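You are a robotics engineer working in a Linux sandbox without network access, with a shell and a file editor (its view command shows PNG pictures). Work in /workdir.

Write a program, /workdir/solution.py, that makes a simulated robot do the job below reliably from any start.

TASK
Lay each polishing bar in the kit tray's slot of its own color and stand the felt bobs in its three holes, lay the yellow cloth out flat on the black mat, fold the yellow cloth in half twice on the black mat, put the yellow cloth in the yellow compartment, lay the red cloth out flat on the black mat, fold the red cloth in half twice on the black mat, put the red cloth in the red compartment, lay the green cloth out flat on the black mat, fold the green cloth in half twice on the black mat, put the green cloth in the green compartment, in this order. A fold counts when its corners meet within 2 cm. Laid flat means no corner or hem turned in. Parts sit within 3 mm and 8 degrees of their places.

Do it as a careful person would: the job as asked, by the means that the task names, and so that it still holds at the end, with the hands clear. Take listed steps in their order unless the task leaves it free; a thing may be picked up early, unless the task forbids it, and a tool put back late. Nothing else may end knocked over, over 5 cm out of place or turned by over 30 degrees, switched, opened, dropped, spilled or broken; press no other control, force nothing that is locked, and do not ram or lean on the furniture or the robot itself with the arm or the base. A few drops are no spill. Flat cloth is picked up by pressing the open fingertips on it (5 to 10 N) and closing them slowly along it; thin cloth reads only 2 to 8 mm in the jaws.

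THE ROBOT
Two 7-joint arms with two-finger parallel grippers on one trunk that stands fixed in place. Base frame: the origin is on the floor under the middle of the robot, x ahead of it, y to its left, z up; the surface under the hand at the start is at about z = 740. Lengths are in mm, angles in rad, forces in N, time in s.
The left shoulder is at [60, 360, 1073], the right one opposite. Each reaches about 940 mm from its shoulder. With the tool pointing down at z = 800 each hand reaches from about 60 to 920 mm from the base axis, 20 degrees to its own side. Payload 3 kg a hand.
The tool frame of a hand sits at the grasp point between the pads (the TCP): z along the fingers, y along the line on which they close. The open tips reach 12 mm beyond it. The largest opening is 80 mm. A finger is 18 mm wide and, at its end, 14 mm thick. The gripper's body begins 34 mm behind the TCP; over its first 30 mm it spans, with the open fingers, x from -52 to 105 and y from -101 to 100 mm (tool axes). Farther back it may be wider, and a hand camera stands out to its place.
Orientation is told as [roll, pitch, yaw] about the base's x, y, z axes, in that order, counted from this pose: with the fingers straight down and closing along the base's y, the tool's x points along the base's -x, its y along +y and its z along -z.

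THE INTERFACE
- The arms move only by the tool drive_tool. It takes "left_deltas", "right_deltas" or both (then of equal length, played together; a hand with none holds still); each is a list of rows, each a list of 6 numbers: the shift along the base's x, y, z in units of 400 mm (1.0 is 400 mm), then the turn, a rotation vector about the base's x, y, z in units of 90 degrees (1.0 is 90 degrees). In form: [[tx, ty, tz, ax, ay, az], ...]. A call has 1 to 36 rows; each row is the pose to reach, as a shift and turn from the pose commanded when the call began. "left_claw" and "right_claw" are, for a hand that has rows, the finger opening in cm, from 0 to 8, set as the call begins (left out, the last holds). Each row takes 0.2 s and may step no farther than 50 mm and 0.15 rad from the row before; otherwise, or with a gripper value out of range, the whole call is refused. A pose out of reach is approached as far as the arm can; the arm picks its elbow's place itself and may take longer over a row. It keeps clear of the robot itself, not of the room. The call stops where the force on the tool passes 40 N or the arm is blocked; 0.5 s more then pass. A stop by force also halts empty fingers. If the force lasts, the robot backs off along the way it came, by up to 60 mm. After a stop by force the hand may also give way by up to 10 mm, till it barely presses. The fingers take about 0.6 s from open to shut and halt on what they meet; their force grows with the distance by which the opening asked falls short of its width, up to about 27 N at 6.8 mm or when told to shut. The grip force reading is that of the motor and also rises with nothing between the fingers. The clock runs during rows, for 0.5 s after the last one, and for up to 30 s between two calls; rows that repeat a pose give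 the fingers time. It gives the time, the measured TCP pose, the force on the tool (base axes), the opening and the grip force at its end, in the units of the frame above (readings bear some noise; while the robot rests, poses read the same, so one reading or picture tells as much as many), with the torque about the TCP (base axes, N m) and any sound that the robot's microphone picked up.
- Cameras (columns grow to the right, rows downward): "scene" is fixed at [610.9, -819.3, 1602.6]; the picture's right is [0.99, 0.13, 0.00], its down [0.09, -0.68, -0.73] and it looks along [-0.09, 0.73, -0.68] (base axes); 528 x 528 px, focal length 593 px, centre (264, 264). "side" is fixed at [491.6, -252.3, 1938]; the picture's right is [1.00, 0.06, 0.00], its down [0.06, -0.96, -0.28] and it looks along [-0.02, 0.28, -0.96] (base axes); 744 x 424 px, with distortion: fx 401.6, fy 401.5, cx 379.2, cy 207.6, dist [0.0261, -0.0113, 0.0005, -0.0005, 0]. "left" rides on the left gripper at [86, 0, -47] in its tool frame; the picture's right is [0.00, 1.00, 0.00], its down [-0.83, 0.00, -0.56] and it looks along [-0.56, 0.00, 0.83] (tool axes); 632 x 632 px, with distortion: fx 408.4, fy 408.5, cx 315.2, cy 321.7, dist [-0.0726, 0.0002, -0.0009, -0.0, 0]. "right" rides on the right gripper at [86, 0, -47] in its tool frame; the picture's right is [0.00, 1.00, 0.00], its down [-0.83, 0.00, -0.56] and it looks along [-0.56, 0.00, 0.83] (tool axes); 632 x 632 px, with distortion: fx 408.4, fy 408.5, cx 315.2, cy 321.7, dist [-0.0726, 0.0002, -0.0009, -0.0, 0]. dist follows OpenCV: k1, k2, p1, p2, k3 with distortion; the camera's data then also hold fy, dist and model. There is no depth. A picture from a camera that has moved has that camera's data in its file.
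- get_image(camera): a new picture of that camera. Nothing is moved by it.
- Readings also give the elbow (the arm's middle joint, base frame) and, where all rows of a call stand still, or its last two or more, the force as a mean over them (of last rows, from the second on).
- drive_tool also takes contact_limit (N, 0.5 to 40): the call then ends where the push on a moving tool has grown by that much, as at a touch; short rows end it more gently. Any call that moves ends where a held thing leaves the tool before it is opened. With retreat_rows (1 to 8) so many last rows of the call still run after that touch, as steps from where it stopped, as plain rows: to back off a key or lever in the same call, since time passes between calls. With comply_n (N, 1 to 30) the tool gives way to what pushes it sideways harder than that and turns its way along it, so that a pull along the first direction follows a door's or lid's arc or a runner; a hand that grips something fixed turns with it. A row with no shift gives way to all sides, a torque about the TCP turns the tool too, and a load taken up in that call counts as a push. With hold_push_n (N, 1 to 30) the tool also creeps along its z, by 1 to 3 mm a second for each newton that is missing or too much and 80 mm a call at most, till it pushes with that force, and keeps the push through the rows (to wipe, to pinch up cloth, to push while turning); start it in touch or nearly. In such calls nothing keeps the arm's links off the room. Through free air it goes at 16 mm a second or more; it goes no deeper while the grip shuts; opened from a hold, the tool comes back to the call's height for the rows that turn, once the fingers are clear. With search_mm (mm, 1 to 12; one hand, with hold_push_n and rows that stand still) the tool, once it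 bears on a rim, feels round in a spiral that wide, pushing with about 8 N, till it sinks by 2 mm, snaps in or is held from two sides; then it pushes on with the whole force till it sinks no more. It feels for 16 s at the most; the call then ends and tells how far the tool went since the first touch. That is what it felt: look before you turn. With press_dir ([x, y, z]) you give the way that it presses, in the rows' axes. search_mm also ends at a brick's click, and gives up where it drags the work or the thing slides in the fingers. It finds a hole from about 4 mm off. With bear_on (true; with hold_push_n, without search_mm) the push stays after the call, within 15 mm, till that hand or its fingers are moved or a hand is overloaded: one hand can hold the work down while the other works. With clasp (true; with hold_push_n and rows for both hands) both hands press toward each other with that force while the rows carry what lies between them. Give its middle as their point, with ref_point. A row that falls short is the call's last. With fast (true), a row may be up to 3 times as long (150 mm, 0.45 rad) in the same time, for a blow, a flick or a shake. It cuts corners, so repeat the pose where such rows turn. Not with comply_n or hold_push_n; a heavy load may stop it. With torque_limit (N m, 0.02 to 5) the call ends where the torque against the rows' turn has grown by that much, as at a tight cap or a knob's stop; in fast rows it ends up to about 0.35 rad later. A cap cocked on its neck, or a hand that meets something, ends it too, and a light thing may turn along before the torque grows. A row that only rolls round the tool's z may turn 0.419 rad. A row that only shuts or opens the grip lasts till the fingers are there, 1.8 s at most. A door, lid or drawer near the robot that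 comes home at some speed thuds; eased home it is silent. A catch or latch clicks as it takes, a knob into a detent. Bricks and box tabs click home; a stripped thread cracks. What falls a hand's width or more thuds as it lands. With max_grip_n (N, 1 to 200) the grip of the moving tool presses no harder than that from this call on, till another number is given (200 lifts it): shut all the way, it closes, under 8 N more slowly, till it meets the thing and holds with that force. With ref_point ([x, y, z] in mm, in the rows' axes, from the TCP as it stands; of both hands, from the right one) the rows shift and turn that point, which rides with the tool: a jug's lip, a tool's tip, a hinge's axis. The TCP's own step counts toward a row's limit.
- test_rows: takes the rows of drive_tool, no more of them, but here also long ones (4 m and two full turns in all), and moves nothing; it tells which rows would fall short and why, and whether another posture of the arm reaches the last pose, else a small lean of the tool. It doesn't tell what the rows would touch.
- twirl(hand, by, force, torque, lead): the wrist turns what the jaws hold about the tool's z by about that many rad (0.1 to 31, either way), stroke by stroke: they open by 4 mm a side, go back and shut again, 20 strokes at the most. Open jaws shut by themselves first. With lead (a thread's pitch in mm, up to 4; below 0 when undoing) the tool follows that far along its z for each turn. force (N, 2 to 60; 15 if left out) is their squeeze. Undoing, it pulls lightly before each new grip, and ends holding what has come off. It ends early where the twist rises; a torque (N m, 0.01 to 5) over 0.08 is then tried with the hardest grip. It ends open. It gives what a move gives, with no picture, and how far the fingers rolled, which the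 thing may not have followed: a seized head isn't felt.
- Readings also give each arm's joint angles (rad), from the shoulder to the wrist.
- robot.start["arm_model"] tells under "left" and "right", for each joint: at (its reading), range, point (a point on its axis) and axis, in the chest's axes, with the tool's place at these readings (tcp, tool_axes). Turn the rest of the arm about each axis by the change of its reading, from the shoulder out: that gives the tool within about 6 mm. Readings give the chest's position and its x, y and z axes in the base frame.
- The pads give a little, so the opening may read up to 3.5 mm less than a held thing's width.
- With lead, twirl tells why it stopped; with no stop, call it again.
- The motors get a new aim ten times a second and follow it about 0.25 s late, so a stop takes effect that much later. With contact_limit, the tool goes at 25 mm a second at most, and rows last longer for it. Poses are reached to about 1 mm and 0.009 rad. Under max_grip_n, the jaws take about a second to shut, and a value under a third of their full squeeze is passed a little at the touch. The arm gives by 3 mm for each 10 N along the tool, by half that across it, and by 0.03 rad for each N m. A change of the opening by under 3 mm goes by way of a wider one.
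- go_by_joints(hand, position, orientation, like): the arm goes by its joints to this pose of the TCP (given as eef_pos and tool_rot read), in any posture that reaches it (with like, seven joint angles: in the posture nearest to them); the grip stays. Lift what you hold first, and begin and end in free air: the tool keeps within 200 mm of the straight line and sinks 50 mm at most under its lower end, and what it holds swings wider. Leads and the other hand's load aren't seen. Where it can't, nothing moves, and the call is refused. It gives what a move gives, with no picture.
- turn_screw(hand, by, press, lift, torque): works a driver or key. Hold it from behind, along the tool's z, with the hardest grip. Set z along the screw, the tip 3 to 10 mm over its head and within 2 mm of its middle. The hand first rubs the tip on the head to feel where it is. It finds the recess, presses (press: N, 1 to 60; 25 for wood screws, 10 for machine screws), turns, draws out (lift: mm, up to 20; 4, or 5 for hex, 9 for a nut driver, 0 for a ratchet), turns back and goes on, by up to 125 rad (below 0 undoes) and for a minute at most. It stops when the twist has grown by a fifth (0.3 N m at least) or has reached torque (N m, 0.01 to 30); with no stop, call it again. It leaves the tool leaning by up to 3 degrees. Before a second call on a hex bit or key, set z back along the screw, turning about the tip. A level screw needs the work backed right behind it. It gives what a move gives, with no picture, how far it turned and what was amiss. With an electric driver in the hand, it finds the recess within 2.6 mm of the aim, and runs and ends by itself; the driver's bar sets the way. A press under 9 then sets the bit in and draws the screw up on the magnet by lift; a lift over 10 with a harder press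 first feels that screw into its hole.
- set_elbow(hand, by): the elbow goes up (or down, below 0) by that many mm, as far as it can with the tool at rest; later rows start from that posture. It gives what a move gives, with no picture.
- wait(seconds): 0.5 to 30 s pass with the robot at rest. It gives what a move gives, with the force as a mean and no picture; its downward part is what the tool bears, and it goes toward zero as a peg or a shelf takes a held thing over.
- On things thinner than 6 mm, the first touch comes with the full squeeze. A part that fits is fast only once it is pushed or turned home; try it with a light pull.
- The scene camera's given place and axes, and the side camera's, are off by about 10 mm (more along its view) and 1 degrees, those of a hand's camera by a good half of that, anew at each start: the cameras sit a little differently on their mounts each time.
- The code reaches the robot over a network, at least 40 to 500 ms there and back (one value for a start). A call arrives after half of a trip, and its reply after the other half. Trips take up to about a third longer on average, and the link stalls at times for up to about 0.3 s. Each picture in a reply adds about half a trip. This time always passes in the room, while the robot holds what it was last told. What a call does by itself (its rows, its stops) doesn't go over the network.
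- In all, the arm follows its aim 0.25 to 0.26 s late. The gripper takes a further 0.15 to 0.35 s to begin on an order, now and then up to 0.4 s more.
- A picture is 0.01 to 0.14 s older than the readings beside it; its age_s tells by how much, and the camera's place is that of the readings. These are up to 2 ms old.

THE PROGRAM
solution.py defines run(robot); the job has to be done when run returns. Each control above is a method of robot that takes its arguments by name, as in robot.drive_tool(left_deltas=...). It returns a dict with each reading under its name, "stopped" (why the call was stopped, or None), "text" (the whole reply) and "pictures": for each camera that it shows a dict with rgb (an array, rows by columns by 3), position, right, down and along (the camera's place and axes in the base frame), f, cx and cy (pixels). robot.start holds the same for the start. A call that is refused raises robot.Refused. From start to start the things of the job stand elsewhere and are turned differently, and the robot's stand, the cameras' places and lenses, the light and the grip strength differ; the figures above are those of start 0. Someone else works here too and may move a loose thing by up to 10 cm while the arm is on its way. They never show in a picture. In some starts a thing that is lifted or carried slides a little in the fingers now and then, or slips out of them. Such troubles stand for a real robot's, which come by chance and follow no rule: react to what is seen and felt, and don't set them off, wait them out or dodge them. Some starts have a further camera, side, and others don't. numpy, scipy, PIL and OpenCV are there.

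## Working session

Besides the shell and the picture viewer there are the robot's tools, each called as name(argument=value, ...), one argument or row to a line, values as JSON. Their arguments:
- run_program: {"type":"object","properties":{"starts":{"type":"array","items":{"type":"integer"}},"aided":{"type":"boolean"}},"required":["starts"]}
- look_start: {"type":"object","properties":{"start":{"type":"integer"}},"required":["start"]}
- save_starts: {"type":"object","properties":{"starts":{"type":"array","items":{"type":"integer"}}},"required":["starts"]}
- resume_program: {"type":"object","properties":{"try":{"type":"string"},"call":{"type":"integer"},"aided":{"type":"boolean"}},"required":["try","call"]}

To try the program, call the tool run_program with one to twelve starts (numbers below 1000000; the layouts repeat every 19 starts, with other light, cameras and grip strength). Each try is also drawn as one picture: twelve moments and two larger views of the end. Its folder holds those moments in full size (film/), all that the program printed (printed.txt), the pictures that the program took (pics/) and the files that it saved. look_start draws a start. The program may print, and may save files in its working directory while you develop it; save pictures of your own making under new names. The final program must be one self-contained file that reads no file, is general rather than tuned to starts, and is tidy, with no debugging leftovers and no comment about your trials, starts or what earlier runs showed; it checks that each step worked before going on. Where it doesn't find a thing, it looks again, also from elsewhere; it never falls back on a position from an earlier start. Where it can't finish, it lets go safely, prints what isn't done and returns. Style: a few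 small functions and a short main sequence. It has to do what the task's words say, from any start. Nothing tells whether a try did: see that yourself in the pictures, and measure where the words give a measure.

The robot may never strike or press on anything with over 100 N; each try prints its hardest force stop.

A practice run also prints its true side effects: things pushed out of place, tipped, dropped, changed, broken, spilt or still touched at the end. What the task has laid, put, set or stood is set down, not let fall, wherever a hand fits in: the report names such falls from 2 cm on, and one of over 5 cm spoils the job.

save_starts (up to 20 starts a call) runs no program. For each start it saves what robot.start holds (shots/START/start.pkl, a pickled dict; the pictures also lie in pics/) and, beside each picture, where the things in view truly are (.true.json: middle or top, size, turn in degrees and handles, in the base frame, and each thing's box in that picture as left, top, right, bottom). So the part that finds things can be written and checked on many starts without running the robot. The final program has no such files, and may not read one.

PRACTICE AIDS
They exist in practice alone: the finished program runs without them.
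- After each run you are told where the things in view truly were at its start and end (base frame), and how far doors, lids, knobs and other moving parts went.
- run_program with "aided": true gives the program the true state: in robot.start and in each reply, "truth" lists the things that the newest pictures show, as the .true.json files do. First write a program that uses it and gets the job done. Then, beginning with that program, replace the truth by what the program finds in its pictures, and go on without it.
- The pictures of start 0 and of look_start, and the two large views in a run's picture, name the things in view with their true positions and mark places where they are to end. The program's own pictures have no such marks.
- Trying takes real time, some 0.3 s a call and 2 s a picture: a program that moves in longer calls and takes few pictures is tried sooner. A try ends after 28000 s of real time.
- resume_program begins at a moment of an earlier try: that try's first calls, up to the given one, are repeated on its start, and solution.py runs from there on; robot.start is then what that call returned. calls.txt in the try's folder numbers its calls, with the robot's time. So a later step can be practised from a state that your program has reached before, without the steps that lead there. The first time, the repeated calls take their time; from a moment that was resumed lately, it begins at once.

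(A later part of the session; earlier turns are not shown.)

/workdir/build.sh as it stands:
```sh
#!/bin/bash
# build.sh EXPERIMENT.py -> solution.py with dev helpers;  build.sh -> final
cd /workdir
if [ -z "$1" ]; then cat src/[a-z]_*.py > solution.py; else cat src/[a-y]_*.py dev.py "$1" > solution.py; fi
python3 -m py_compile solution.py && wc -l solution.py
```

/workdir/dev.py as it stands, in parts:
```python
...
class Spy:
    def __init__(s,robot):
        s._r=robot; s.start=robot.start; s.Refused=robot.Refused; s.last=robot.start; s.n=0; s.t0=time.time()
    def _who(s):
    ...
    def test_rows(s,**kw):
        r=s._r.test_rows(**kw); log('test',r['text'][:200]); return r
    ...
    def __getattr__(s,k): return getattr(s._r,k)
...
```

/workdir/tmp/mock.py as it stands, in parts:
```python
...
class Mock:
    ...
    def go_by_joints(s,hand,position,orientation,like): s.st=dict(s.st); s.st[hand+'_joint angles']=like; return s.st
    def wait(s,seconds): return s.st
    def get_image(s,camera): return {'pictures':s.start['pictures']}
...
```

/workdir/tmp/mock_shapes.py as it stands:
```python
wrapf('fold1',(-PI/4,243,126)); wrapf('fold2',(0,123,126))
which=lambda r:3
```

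run_program(
  starts=[0,2,3,4,5,6,8,9,10,11,15,17],
  aided=true,
)

```text
start 0: the program ran to its end; ended at 0 s after 1 calls; force stops 0; side effects: none; picture: runs/017_start0/film.png
truly, at the start (base frame, mm): felt bob middle [728.0, -94.0, 772.0], turned -62.0 degrees; felt bob middle [747.0, -129.0, 772.0], turned -62.0 degrees; felt bob middle [766.0, -165.0, 772.0], turned -62.0 degrees; white polishing bar middle [732.0, 62.0, 752.0], turned -96.0 degrees; brown polishing bar middle [690.0, 1.0, 752.0], turned -97.0 degrees; blue polishing bar middle [714.0, 140.0, 752.0], turned -94.0 degrees; yellow cloth middle [430.0, 384.0, 755.0]; black mat top [480.0, 130.0, 743.0], turned -90.0 degrees; yellow compartment top [427.0, -122.0, 746.0], turned -90.0 degrees; red cloth middle [602.0, 380.0, 753.0]; red compartment top [427.0, -288.0, 746.0], turned -90.0 degrees; green cloth middle [716.0, 236.0, 755.0]; green compartment top [593.0, -288.0, 746.0], turned -90.0 degrees; cream impeller middle [385.0, -550.0, 746.0], turned -76.0 degrees; hose tail middle [560.0, -545.0, 776.0], turned -90.0 degrees; cream impeller middle [467.0, -550.0, 746.0], turned -68.0 degrees
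truly, at the end (base frame, mm): felt bob middle [728.0, -94.0, 772.0], turned -62.0 degrees; felt bob middle [747.0, -129.0, 772.0], turned -62.0 degrees; felt bob middle [766.0, -165.0, 772.0], turned -62.0 degrees; white polishing bar middle [732.0, 62.0, 752.0], turned -96.0 degrees; brown polishing bar middle [690.0, 1.0, 752.0], turned -97.0 degrees; blue polishing bar middle [714.0, 140.0, 752.0], turned -94.0 degrees; yellow cloth middle [430.0, 384.0, 755.0]; black mat top [480.0, 130.0, 743.0], turned -90.0 degrees; yellow compartment top [427.0, -122.0, 746.0], turned -90.0 degrees; red cloth middle [602.0, 380.0, 753.0]; red compartment top [427.0, -288.0, 746.0], turned -90.0 degrees; green cloth middle [716.0, 236.0, 755.0]; green compartment top [593.0, -288.0, 746.0], turned -90.0 degrees; cream impeller middle [385.0, -550.0, 746.0], turned -76.0 degrees; hose tail middle [560.0, -545.0, 776.0], turned -90.0 degrees; cream impeller middle [467.0, -550.0, 746.0], turned -68.0 degrees

start 2: the program ran to its end; ended at 0 s after 1 calls; force stops 0; side effects: none; picture: runs/017_start2/film.png
truly, at the start (base frame, mm): felt bob middle [797.0, 0.0, 772.0], turned -66.0 degrees; felt bob middle [813.0, -37.0, 772.0], turned -66.0 degrees; felt bob middle [830.0, -73.0, 772.0], turned -66.0 degrees; white polishing bar middle [690.0, 58.0, 752.0], turned -87.0 degrees; brown polishing bar middle [701.0, 0.0, 752.0], turned -83.0 degrees; blue polishing bar middle [736.0, 131.0, 752.0], turned -77.0 degrees; yellow cloth middle [430.0, 384.0, 755.0]; black mat top [480.0, 130.0, 743.0], turned -90.0 degrees; yellow compartment top [427.0, -122.0, 746.0], turned -90.0 degrees; red cloth middle [602.0, 380.0, 753.0]; red compartment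 top [427.0, -288.0, 746.0], turned -90.0 degrees; green cloth middle [716.0, 236.0, 755.0]; green compartment top [593.0, -288.0, 746.0], turned -90.0 degrees; cream impeller middle [385.0, -550.0, 746.0], turned -76.0 degrees; hose tail middle [560.0, -545.0, 776.0], turned -90.0 degrees; cream impeller middle [467.0, -550.0, 746.0], turned -68.0 degrees
truly, at the end (base frame, mm): felt bob middle [797.0, 0.0, 772.0], turned -66.0 degrees; felt bob middle [813.0, -37.0, 772.0], turned -66.0 degrees; felt bob middle [830.0, -73.0, 772.0], turned -66.0 degrees; white polishing bar middle [690.0, 58.0, 752.0], turned -87.0 degrees; brown polishing bar middle [701.0, 0.0, 752.0], turned -83.0 degrees; blue polishing bar middle [736.0, 131.0, 752.0], turned -77.0 degrees; yellow cloth middle [430.0, 384.0, 755.0]; black mat top [480.0, 130.0, 743.0], turned -90.0 degrees; yellow compartment top [427.0, -122.0, 746.0], turned -90.0 degrees; red cloth middle [602.0, 380.0, 753.0]; red compartment top [427.0, -288.0, 746.0], turned -90.0 degrees; green cloth middle [716.0, 236.0, 755.0]; green compartment top [593.0, -288.0, 746.0], turned -90.0 degrees; cream impeller middle [385.0, -550.0, 746.0], turned -76.0 degrees; hose tail middle [560.0, -545.0, 776.0], turned -90.0 degrees; cream impeller middle [467.0, -550.0, 746.0], turned -68.0 degrees

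start 3: the program ran to its end; ended at 0 s after 1 calls; force stops 0; side effects: none; picture: runs/017_start3/film.png
truly, at the start (base frame, mm): felt bob middle [727.0, -130.0, 772.0], turned -59.0 degrees; felt bob middle [748.0, -164.0, 772.0], turned -59.0 degrees; felt bob middle [768.0, -198.0, 772.0], turned -59.0 degrees; white polishing bar middle [680.0, 59.0, 752.0], turned -82.0 degrees; brown polishing bar middle [712.0, 5.0, 752.0], turned -87.0 degrees; blue polishing bar middle [692.0, 132.0, 752.0], turned -108.0 degrees; yellow cloth middle [430.0, 384.0, 755.0]; black mat top [480.0, 130.0, 743.0], turned -90.0 degrees; yellow compartment top [427.0, -122.0, 746.0], turned -90.0 degrees; red cloth middle [602.0, 380.0, 753.0]; red compartment top [427.0, -288.0, 746.0], turned -90.0 degrees; green cloth middle [716.0, 236.0, 755.0]; green compartment top [593.0, -288.0, 746.0], turned -90.0 degrees; polishing kit tray middle [510.0, -205.0, 757.0], turned -90.0 degrees; narrow drilled block middle [748.0, -164.0, 751.0], turned -59.0 degrees; red poppet middle [560.0, -489.0, 765.0], turned -90.0 degrees
truly, at the end (base frame, mm): felt bob middle [727.0, -130.0, 772.0], turned -59.0 degrees; felt bob middle [748.0, -164.0, 772.0], turned -59.0 degrees; felt bob middle [768.0, -198.0, 772.0], turned -59.0 degrees; white polishing bar middle [680.0, 59.0, 752.0], turned -82.0 degrees; brown polishing bar middle [712.0, 5.0, 752.0], turned -87.0 degrees; blue polishing bar middle [692.0, 132.0, 752.0], turned -108.0 degrees; yellow cloth middle [430.0, 384.0, 755.0]; black mat top [480.0, 130.0, 743.0], turned -90.0 degrees; yellow compartment top [427.0, -122.0, 746.0], turned -90.0 degrees; red cloth middle [602.0, 380.0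, 753.0]; red compartment top [427.0, -288.0, 746.0], turned -90.0 degrees; green cloth middle [716.0, 236.0, 755.0]; green compartment top [593.0, -288.0, 746.0], turned -90.0 degrees; polishing kit tray middle [510.0, -205.0, 757.0], turned -90.0 degrees; narrow drilled block middle [748.0, -164.0, 751.0], turned -59.0 degrees; red poppet middle [560.0, -489.0, 765.0], turned -90.0 degrees

start 4: the program ran to its end; ended at 0 s after 1 calls; force stops 0; side effects: none; picture: runs/017_start4/film.png
truly, at the start (base frame, mm): felt bob middle [762.0, -127.0, 772.0], turned -100.0 degrees; felt bob middle [755.0, -167.0, 772.0], turned -100.0 degrees; felt bob middle [748.0, -206.0, 772.0], turned -100.0 degrees; white polishing bar middle [693.0, 59.0, 752.0], turned -78.0 degrees; brown polishing bar middle [731.0, -1.0, 752.0], turned -95.0 degrees; blue polishing bar middle [741.0, 123.0, 752.0], turned -82.0 degrees; yellow cloth middle [430.0, 384.0, 755.0]; black mat top [480.0, 130.0, 743.0], turned -90.0 degrees; yellow compartment top [427.0, -122.0, 746.0], turned -90.0 degrees; red cloth middle [602.0, 380.0, 753.0]; red compartment top [427.0, -288.0, 746.0], turned -90.0 degrees; green cloth middle [716.0, 236.0, 755.0]; green compartment top [593.0, -288.0, 746.0], turned -90.0 degrees; polishing kit tray middle [510.0, -205.0, 757.0], turned -90.0 degrees; narrow drilled block middle [755.0, -167.0, 751.0], turned -100.0 degrees
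truly, at the end (base frame, mm): felt bob middle [762.0, -127.0, 772.0], turned -100.0 degrees; felt bob middle [755.0, -167.0, 772.0], turned -100.0 degrees; felt bob middle [748.0, -206.0, 772.0], turned -100.0 degrees; white polishing bar middle [693.0, 59.0, 752.0], turned -78.0 degrees; brown polishing bar middle [731.0, -1.0, 752.0], turned -95.0 degrees; blue polishing bar middle [741.0, 123.0, 752.0], turned -82.0 degrees; yellow cloth middle [430.0, 384.0, 755.0]; black mat top [480.0, 130.0, 743.0], turned -90.0 degrees; yellow compartment top [427.0, -122.0, 746.0], turned -90.0 degrees; red cloth middle [602.0, 380.0, 753.0]; red compartment top [427.0, -288.0, 746.0], turned -90.0 degrees; green cloth middle [716.0, 236.0, 755.0]; green compartment top [593.0, -288.0, 746.0], turned -90.0 degrees; polishing kit tray middle [510.0, -205.0, 757.0], turned -90.0 degrees; narrow drilled block middle [755.0, -167.0, 751.0], turned -100.0 degrees

start 5: the program ran to its end; ended at 0 s after 1 calls; force stops 0; side effects: none; picture: runs/017_start5/film.png
truly, at the start (base frame, mm): felt bob middle [762.0, -82.0, 772.0], turned -62.0 degrees; felt bob middle [781.0, -117.0, 772.0], turned -62.0 degrees; felt bob middle [800.0, -152.0, 772.0], turned -62.0 degrees; white polishing bar middle [717.0, 60.0, 752.0], turned -82.0 degrees; brown polishing bar middle [701.0, 3.0, 752.0], turned -83.0 degrees; blue polishing bar middle [699.0, 124.0, 752.0], turned -73.0 degrees; yellow cloth middle [429.0, 384.0, 755.0]; black mat top [480.0, 130.0, 743.0], turned -90.0 degrees; yellow compartment top [427.0, -122.0, 746.0], turned -90.0 degrees; red cloth middle [602.0, 380.0, 753.0]; red compartment top [427.0, -288.0, 746.0], turned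 -90.0 degrees; green cloth middle [716.0, 237.0, 755.0]; green compartment top [593.0, -288.0, 746.0], turned -90.0 degrees; polishing kit tray middle [510.0, -205.0, 757.0], turned -90.0 degrees; narrow drilled block middle [781.0, -117.0, 751.0], turned -62.0 degrees; brass taper plug middle [416.0, 784.0, 769.0], turned -56.0 degrees
truly, at the end (base frame, mm): felt bob middle [762.0, -82.0, 772.0], turned -62.0 degrees; felt bob middle [781.0, -117.0, 772.0], turned -62.0 degrees; felt bob middle [800.0, -152.0, 772.0], turned -62.0 degrees; white polishing bar middle [717.0, 60.0, 752.0], turned -82.0 degrees; brown polishing bar middle [701.0, 3.0, 752.0], turned -83.0 degrees; blue polishing bar middle [699.0, 124.0, 752.0], turned -73.0 degrees; yellow cloth middle [429.0, 384.0, 755.0]; black mat top [480.0, 130.0, 743.0], turned -90.0 degrees; yellow compartment top [427.0, -122.0, 746.0], turned -90.0 degrees; red cloth middle [602.0, 380.0, 753.0]; red compartment top [427.0, -288.0, 746.0], turned -90.0 degrees; green cloth middle [716.0, 237.0, 755.0]; green compartment top [593.0, -288.0, 746.0], turned -90.0 degrees; polishing kit tray middle [510.0, -205.0, 757.0], turned -90.0 degrees; narrow drilled block middle [781.0, -117.0, 751.0], turned -62.0 degrees; brass taper plug middle [416.0, 784.0, 769.0], turned -56.0 degrees

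start 6: the program ran to its end; ended at 0 s after 1 calls; force stops 0; side effects: none; picture: runs/017_start6/film.png
truly, at the start (base frame, mm): felt bob middle [798.0, -35.0, 772.0], turned -102.0 degrees; felt bob middle [790.0, -74.0, 772.0], turned -102.0 degrees; felt bob middle [782.0, -113.0, 772.0], turned -102.0 degrees; white polishing bar middle [684.0, 70.0, 752.0], turned -95.0 degrees; brown polishing bar middle [678.0, 6.0, 752.0], turned -93.0 degrees; blue polishing bar middle [697.0, 130.0, 752.0], turned -88.0 degrees; yellow cloth middle [429.0, 384.0, 755.0]; black mat top [480.0, 130.0, 743.0], turned -90.0 degrees; yellow compartment top [427.0, -122.0, 746.0], turned -90.0 degrees; red cloth middle [602.0, 380.0, 753.0]; red compartment top [427.0, -288.0, 746.0], turned -90.0 degrees; green cloth middle [716.0, 237.0, 755.0]; green compartment top [593.0, -288.0, 746.0], turned -90.0 degrees; polishing kit tray middle [510.0, -205.0, 757.0], turned -90.0 degrees; narrow drilled block middle [790.0, -74.0, 751.0], turned -102.0 degrees
truly, at the end (base frame, mm): felt bob middle [798.0, -35.0, 772.0], turned -102.0 degrees; felt bob middle [790.0, -74.0, 772.0], turned -102.0 degrees; felt bob middle [782.0, -113.0, 772.0], turned -102.0 degrees; white polishing bar middle [684.0, 70.0, 752.0], turned -95.0 degrees; brown polishing bar middle [678.0, 6.0, 752.0], turned -93.0 degrees; blue polishing bar middle [697.0, 130.0, 752.0], turned -88.0 degrees; yellow cloth middle [429.0, 384.0, 755.0]; black mat top [480.0, 130.0, 743.0], turned -90.0 degrees; yellow compartment top [427.0, -122.0, 746.0], turned -90.0 degrees; red cloth middle [602.0, 380.0, 753.0]; red compartment top [427.0, -288.0, 746.0], turned -90.0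 degrees; green cloth middle [716.0, 237.0, 755.0]; green compartment top [593.0, -288.0, 746.0], turned -90.0 degrees; polishing kit tray middle [510.0, -205.0, 757.0], turned -90.0 degrees; narrow drilled block middle [790.0, -74.0, 751.0], turned -102.0 degrees

start 8: the program ran to its end; ended at 0 s after 1 calls; force stops 0; side effects: none; picture: runs/017_start8/film.png
truly, at the start (base frame, mm): felt bob middle [761.0, -61.0, 772.0], turned -96.0 degrees; felt bob middle [757.0, -101.0, 772.0], turned -96.0 degrees; felt bob middle [753.0, -141.0, 772.0], turned -96.0 degrees; white polishing bar middle [721.0, 51.0, 752.0], turned -81.0 degrees; brown polishing bar middle [690.0, -2.0, 752.0], turned -92.0 degrees; blue polishing bar middle [709.0, 144.0, 752.0], turned -91.0 degrees; yellow cloth middle [430.0, 384.0, 755.0]; black mat top [480.0, 130.0, 743.0], turned -90.0 degrees; yellow compartment top [427.0, -122.0, 746.0], turned -90.0 degrees; red cloth middle [602.0, 380.0, 753.0]; red compartment top [427.0, -288.0, 746.0], turned -90.0 degrees; green cloth middle [716.0, 236.0, 755.0]; green compartment top [593.0, -288.0, 746.0], turned -90.0 degrees; polishing kit tray middle [510.0, -205.0, 757.0], turned -90.0 degrees; narrow drilled block middle [757.0, -101.0, 751.0], turned -96.0 degrees
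truly, at the end (base frame, mm): felt bob middle [761.0, -61.0, 772.0], turned -96.0 degrees; felt bob middle [757.0, -101.0, 772.0], turned -96.0 degrees; felt bob middle [753.0, -141.0, 772.0], turned -96.0 degrees; white polishing bar middle [721.0, 51.0, 752.0], turned -81.0 degrees; brown polishing bar middle [690.0, -2.0, 752.0], turned -92.0 degrees; blue polishing bar middle [709.0, 144.0, 752.0], turned -91.0 degrees; yellow cloth middle [430.0, 384.0, 755.0]; black mat top [480.0, 130.0, 743.0], turned -90.0 degrees; yellow compartment top [427.0, -122.0, 746.0], turned -90.0 degrees; red cloth middle [602.0, 380.0, 753.0]; red compartment top [427.0, -288.0, 746.0], turned -90.0 degrees; green cloth middle [716.0, 236.0, 755.0]; green compartment top [593.0, -288.0, 746.0], turned -90.0 degrees; polishing kit tray middle [510.0, -205.0, 757.0], turned -90.0 degrees; narrow drilled block middle [757.0, -101.0, 751.0], turned -96.0 degrees

start 9: the program ran to its end; ended at 0 s after 1 calls; force stops 0; side effects: none; picture: runs/017_start9/film.png
truly, at the start (base frame, mm): felt bob middle [776.0, -63.0, 772.0], turned -120.0 degrees; felt bob middle [756.0, -98.0, 772.0], turned -120.0 degrees; felt bob middle [736.0, -133.0, 772.0], turned -120.0 degrees; white polishing bar middle [691.0, 50.0, 752.0], turned -83.0 degrees; brown polishing bar middle [690.0, -2.0, 752.0], turned -92.0 degrees; blue polishing bar middle [738.0, 111.0, 752.0], turned -79.0 degrees; yellow cloth middle [430.0, 384.0, 755.0]; black mat top [480.0, 130.0, 743.0], turned -90.0 degrees; yellow compartment top [427.0, -122.0, 746.0], turned -90.0 degrees; red cloth middle [602.0, 380.0, 753.0]; red compartment top [427.0, -288.0, 746.0], turned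 -90.0 degrees; green cloth middle [716.0, 236.0, 755.0]; green compartment top [593.0, -288.0, 746.0], turned -90.0 degrees; polishing kit tray middle [510.0, -205.0, 757.0], turned -90.0 degrees; narrow drilled block middle [756.0, -98.0, 751.0], turned -120.0 degrees
truly, at the end (base frame, mm): felt bob middle [776.0, -63.0, 772.0], turned -120.0 degrees; felt bob middle [756.0, -98.0, 772.0], turned -120.0 degrees; felt bob middle [736.0, -133.0, 772.0], turned -120.0 degrees; white polishing bar middle [691.0, 50.0, 752.0], turned -83.0 degrees; brown polishing bar middle [690.0, -2.0, 752.0], turned -92.0 degrees; blue polishing bar middle [738.0, 111.0, 752.0], turned -79.0 degrees; yellow cloth middle [430.0, 384.0, 755.0]; black mat top [480.0, 130.0, 743.0], turned -90.0 degrees; yellow compartment top [427.0, -122.0, 746.0], turned -90.0 degrees; red cloth middle [602.0, 380.0, 753.0]; red compartment top [427.0, -288.0, 746.0], turned -90.0 degrees; green cloth middle [716.0, 236.0, 755.0]; green compartment top [593.0, -288.0, 746.0], turned -90.0 degrees; polishing kit tray middle [510.0, -205.0, 757.0], turned -90.0 degrees; narrow drilled block middle [756.0, -98.0, 751.0], turned -120.0 degrees

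start 10: the program ran to its end; ended at 0 s after 1 calls; force stops 0; side effects: none; picture: runs/017_start10/film.png
truly, at the start (base frame, mm): felt bob middle [737.0, -75.0, 772.0], turned -103.0 degrees; felt bob middle [729.0, -114.0, 772.0], turned -103.0 degrees; felt bob middle [720.0, -153.0, 772.0], turned -103.0 degrees; white polishing bar middle [720.0, 54.0, 752.0], turned -89.0 degrees; brown polishing bar middle [700.0, 5.0, 752.0], turned -93.0 degrees; blue polishing bar middle [698.0, 123.0, 752.0], turned -72.0 degrees; yellow cloth middle [429.0, 384.0, 755.0]; black mat top [480.0, 130.0, 743.0], turned -90.0 degrees; yellow compartment top [427.0, -122.0, 746.0], turned -90.0 degrees; red cloth middle [602.0, 380.0, 753.0]; red compartment top [427.0, -288.0, 746.0], turned -90.0 degrees; green cloth middle [716.0, 237.0, 755.0]; green compartment top [593.0, -288.0, 746.0], turned -90.0 degrees; polishing kit tray middle [510.0, -205.0, 757.0], turned -90.0 degrees; narrow drilled block middle [729.0, -114.0, 751.0], turned -103.0 degrees
truly, at the end (base frame, mm): felt bob middle [737.0, -75.0, 772.0], turned -103.0 degrees; felt bob middle [729.0, -114.0, 772.0], turned -103.0 degrees; felt bob middle [720.0, -153.0, 772.0], turned -103.0 degrees; white polishing bar middle [720.0, 54.0, 752.0], turned -89.0 degrees; brown polishing bar middle [700.0, 5.0, 752.0], turned -93.0 degrees; blue polishing bar middle [698.0, 123.0, 752.0], turned -72.0 degrees; yellow cloth middle [429.0, 384.0, 755.0]; black mat top [480.0, 130.0, 743.0], turned -90.0 degrees; yellow compartment top [427.0, -122.0, 746.0], turned -90.0 degrees; red cloth middle [602.0, 380.0, 753.0]; red compartment top [427.0, -288.0, 746.0], turned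 -90.0 degrees; green cloth middle [716.0, 237.0, 755.0]; green compartment top [593.0, -288.0, 746.0], turned -90.0 degrees; polishing kit tray middle [510.0, -205.0, 757.0], turned -90.0 degrees; narrow drilled block middle [729.0, -114.0, 751.0], turned -103.0 degrees

start 11: the program ran to its end; ended at 0 s after 1 calls; force stops 0; side effects: none; picture: runs/017_start11/film.png
truly, at the start (base frame, mm): felt bob middle [727.0, -145.0, 772.0], turned -94.0 degrees; felt bob middle [724.0, -184.0, 772.0], turned -94.0 degrees; felt bob middle [721.0, -224.0, 772.0], turned -94.0 degrees; white polishing bar middle [723.0, 64.0, 752.0], turned -84.0 degrees; brown polishing bar middle [712.0, 13.0, 752.0], turned -88.0 degrees; blue polishing bar middle [713.0, 138.0, 752.0], turned -93.0 degrees; yellow cloth middle [429.0, 384.0, 755.0]; black mat top [480.0, 130.0, 743.0], turned -90.0 degrees; yellow compartment top [427.0, -122.0, 746.0], turned -90.0 degrees; red cloth middle [602.0, 380.0, 753.0]; red compartment top [427.0, -288.0, 746.0], turned -90.0 degrees; green cloth middle [716.0, 237.0, 755.0]; green compartment top [593.0, -288.0, 746.0], turned -90.0 degrees; polishing kit tray middle [510.0, -205.0, 757.0], turned -90.0 degrees; narrow drilled block middle [724.0, -184.0, 751.0], turned -94.0 degrees
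truly, at the end (base frame, mm): felt bob middle [727.0, -145.0, 772.0], turned -94.0 degrees; felt bob middle [724.0, -184.0, 772.0], turned -94.0 degrees; felt bob middle [721.0, -224.0, 772.0], turned -94.0 degrees; white polishing bar middle [723.0, 64.0, 752.0], turned -84.0 degrees; brown polishing bar middle [712.0, 13.0, 752.0], turned -88.0 degrees; blue polishing bar middle [713.0, 138.0, 752.0], turned -93.0 degrees; yellow cloth middle [429.0, 384.0, 755.0]; black mat top [480.0, 130.0, 743.0], turned -90.0 degrees; yellow compartment top [427.0, -122.0, 746.0], turned -90.0 degrees; red cloth middle [602.0, 380.0, 753.0]; red compartment top [427.0, -288.0, 746.0], turned -90.0 degrees; green cloth middle [716.0, 237.0, 755.0]; green compartment top [593.0, -288.0, 746.0], turned -90.0 degrees; polishing kit tray middle [510.0, -205.0, 757.0], turned -90.0 degrees; narrow drilled block middle [724.0, -184.0, 751.0], turned -94.0 degrees

start 15: the program ran to its end; ended at 0 s after 1 calls; force stops 0; side effects: none; picture: runs/017_start15/film.png
truly, at the start (base frame, mm): felt bob middle [712.0, -91.0, 772.0], turned -108.0 degrees; felt bob middle [700.0, -129.0, 772.0], turned -108.0 degrees; felt bob middle [688.0, -167.0, 772.0], turned -108.0 degrees; white polishing bar middle [676.0, 103.0, 752.0], turned -84.0 degrees; brown polishing bar middle [640.0, 48.0, 752.0], turned -92.0 degrees; blue polishing bar middle [694.0, 154.0, 752.0], turned -88.0 degrees; yellow cloth middle [380.0, 434.0, 755.0]; black mat top [430.0, 180.0, 743.0], turned -90.0 degrees; yellow compartment top [377.0, -72.0, 746.0], turned -90.0 degrees; red cloth middle [552.0, 430.0, 753.0]; red compartment top [377.0, -238.0, 746.0], turned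 -90.0 degrees; green cloth middle [666.0, 286.0, 755.0]; green compartment top [543.0, -238.0, 746.0], turned -90.0 degrees; polishing kit tray middle [460.0, -155.0, 757.0], turned -90.0 degrees
truly, at the end (base frame, mm): felt bob middle [712.0, -91.0, 772.0], turned -108.0 degrees; felt bob middle [700.0, -129.0, 772.0], turned -108.0 degrees; felt bob middle [688.0, -167.0, 772.0], turned -108.0 degrees; white polishing bar middle [676.0, 103.0, 752.0], turned -84.0 degrees; brown polishing bar middle [640.0, 48.0, 752.0], turned -92.0 degrees; blue polishing bar middle [694.0, 154.0, 752.0], turned -88.0 degrees; yellow cloth middle [380.0, 434.0, 755.0]; black mat top [430.0, 180.0, 743.0], turned -90.0 degrees; yellow compartment top [377.0, -72.0, 746.0], turned -90.0 degrees; red cloth middle [552.0, 430.0, 753.0]; red compartment top [377.0, -238.0, 746.0], turned -90.0 degrees; green cloth middle [666.0, 286.0, 755.0]; green compartment top [543.0, -238.0, 746.0], turned -90.0 degrees; polishing kit tray middle [460.0, -155.0, 757.0], turned -90.0 degrees

start 17: the program ran to its end; ended at 0 s after 1 calls; force stops 0; side effects: none; picture: runs/017_start17/film.png
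truly, at the start (base frame, mm): felt bob middle [811.0, -42.0, 772.0], turned -106.0 degrees; felt bob middle [800.0, -81.0, 772.0], turned -106.0 degrees; felt bob middle [789.0, -119.0, 772.0], turned -106.0 degrees; white polishing bar middle [784.0, 114.0, 752.0], turned -91.0 degrees; brown polishing bar middle [789.0, 52.0, 752.0], turned -88.0 degrees; blue polishing bar middle [764.0, 173.0, 752.0], turned -109.0 degrees; yellow cloth middle [480.0, 434.0, 755.0]; black mat top [530.0, 180.0, 743.0], turned -90.0 degrees; yellow compartment top [477.0, -72.0, 746.0], turned -90.0 degrees; red cloth middle [652.0, 430.0, 753.0]; red compartment top [477.0, -238.0, 746.0], turned -90.0 degrees; green cloth middle [766.0, 286.0, 755.0]; green compartment top [643.0, -238.0, 746.0], turned -90.0 degrees; cream impeller middle [435.0, -585.0, 746.0], turned -90.0 degrees; cream impeller middle [435.0, -500.0, 746.0], turned -76.0 degrees; cream impeller middle [517.0, -585.0, 746.0], turned -99.0 degrees
truly, at the end (base frame, mm): felt bob middle [811.0, -42.0, 772.0], turned -106.0 degrees; felt bob middle [800.0, -81.0, 772.0], turned -106.0 degrees; felt bob middle [789.0, -119.0, 772.0], turned -106.0 degrees; white polishing bar middle [784.0, 114.0, 752.0], turned -91.0 degrees; brown polishing bar middle [789.0, 52.0, 752.0], turned -88.0 degrees; blue polishing bar middle [764.0, 173.0, 752.0], turned -109.0 degrees; yellow cloth middle [480.0, 434.0, 755.0]; black mat top [530.0, 180.0, 743.0], turned -90.0 degrees; yellow compartment top [477.0, -72.0, 746.0], turned -90.0 degrees; red cloth middle [652.0, 430.0, 753.0]; red compartment top [477.0, -238.0, 746.0], turned -90.0 degrees; green cloth middle [766.0, 286.0, 755.0]; green compartment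 top [643.0, -238.0, 746.0], turned -90.0 degrees; cream impeller middle [435.0, -585.0, 746.0], turned -90.0 degrees; cream impeller middle [435.0, -500.0, 746.0], turned -76.0 degrees; cream impeller middle [517.0, -585.0, 746.0], turned -99.0 degrees
```

```bash
cd /workdir && cat runs/017_start0/log.txt | tail -8 | cut -c1-300; cat runs/017_start0/calls.txt | cut -c1-100,600-1200
```

```text
  File "solution.py", line 243, in drive
    self.state = self.robot.drive_tool(**options)
                 ~~~~~~~~~~~~~~~~~~~~~^^^^^^^^^^^
  File "solution.py", line 853, in drive_tool
    r=s._r.test_rows(left_deltas=kw['left_deltas'],right_deltas=kw['right_deltas']); s.k=getattr(s,'k',0)+1
                                                                                         ~~~~~~~~~~~~~~~~^~
TypeError: unsupported operand type(s) for +: 'function' and 'int'

1 0.1 s test_rows
```

```bash
cd /workdir && sed -i "s/s.k=getattr(s,'k',0)+1/s.k+=1/; s/s.last=robot.start; s.n=0;/s.last=robot.start; s.n=0; s.k=0;/" dev.py && python3 - <<'EOF'
s=open('tmp/mock.py').read()
s=s.replace("    def wait(s,seconds)","    def test_rows(s,**k): return {'text':'fine'}\n    def __getattr__(s,k): return lambda **kw:1/0\n    def wait(s,seconds)")
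open('tmp/mock.py','w').write(s)
EOF
./build.sh exp/e9.py && ./py tmp/mock.py 2>/dev/null; tail -2 /tmp/mock/log.txt | cut -c1-200
```

```text
979 solution.py
t271 stow n4 r[426.2,-111.6,924.4] F[0,0,0] w80.0 g0  r[-0.0,0.4,1.57]
  pic 30 right stow
```

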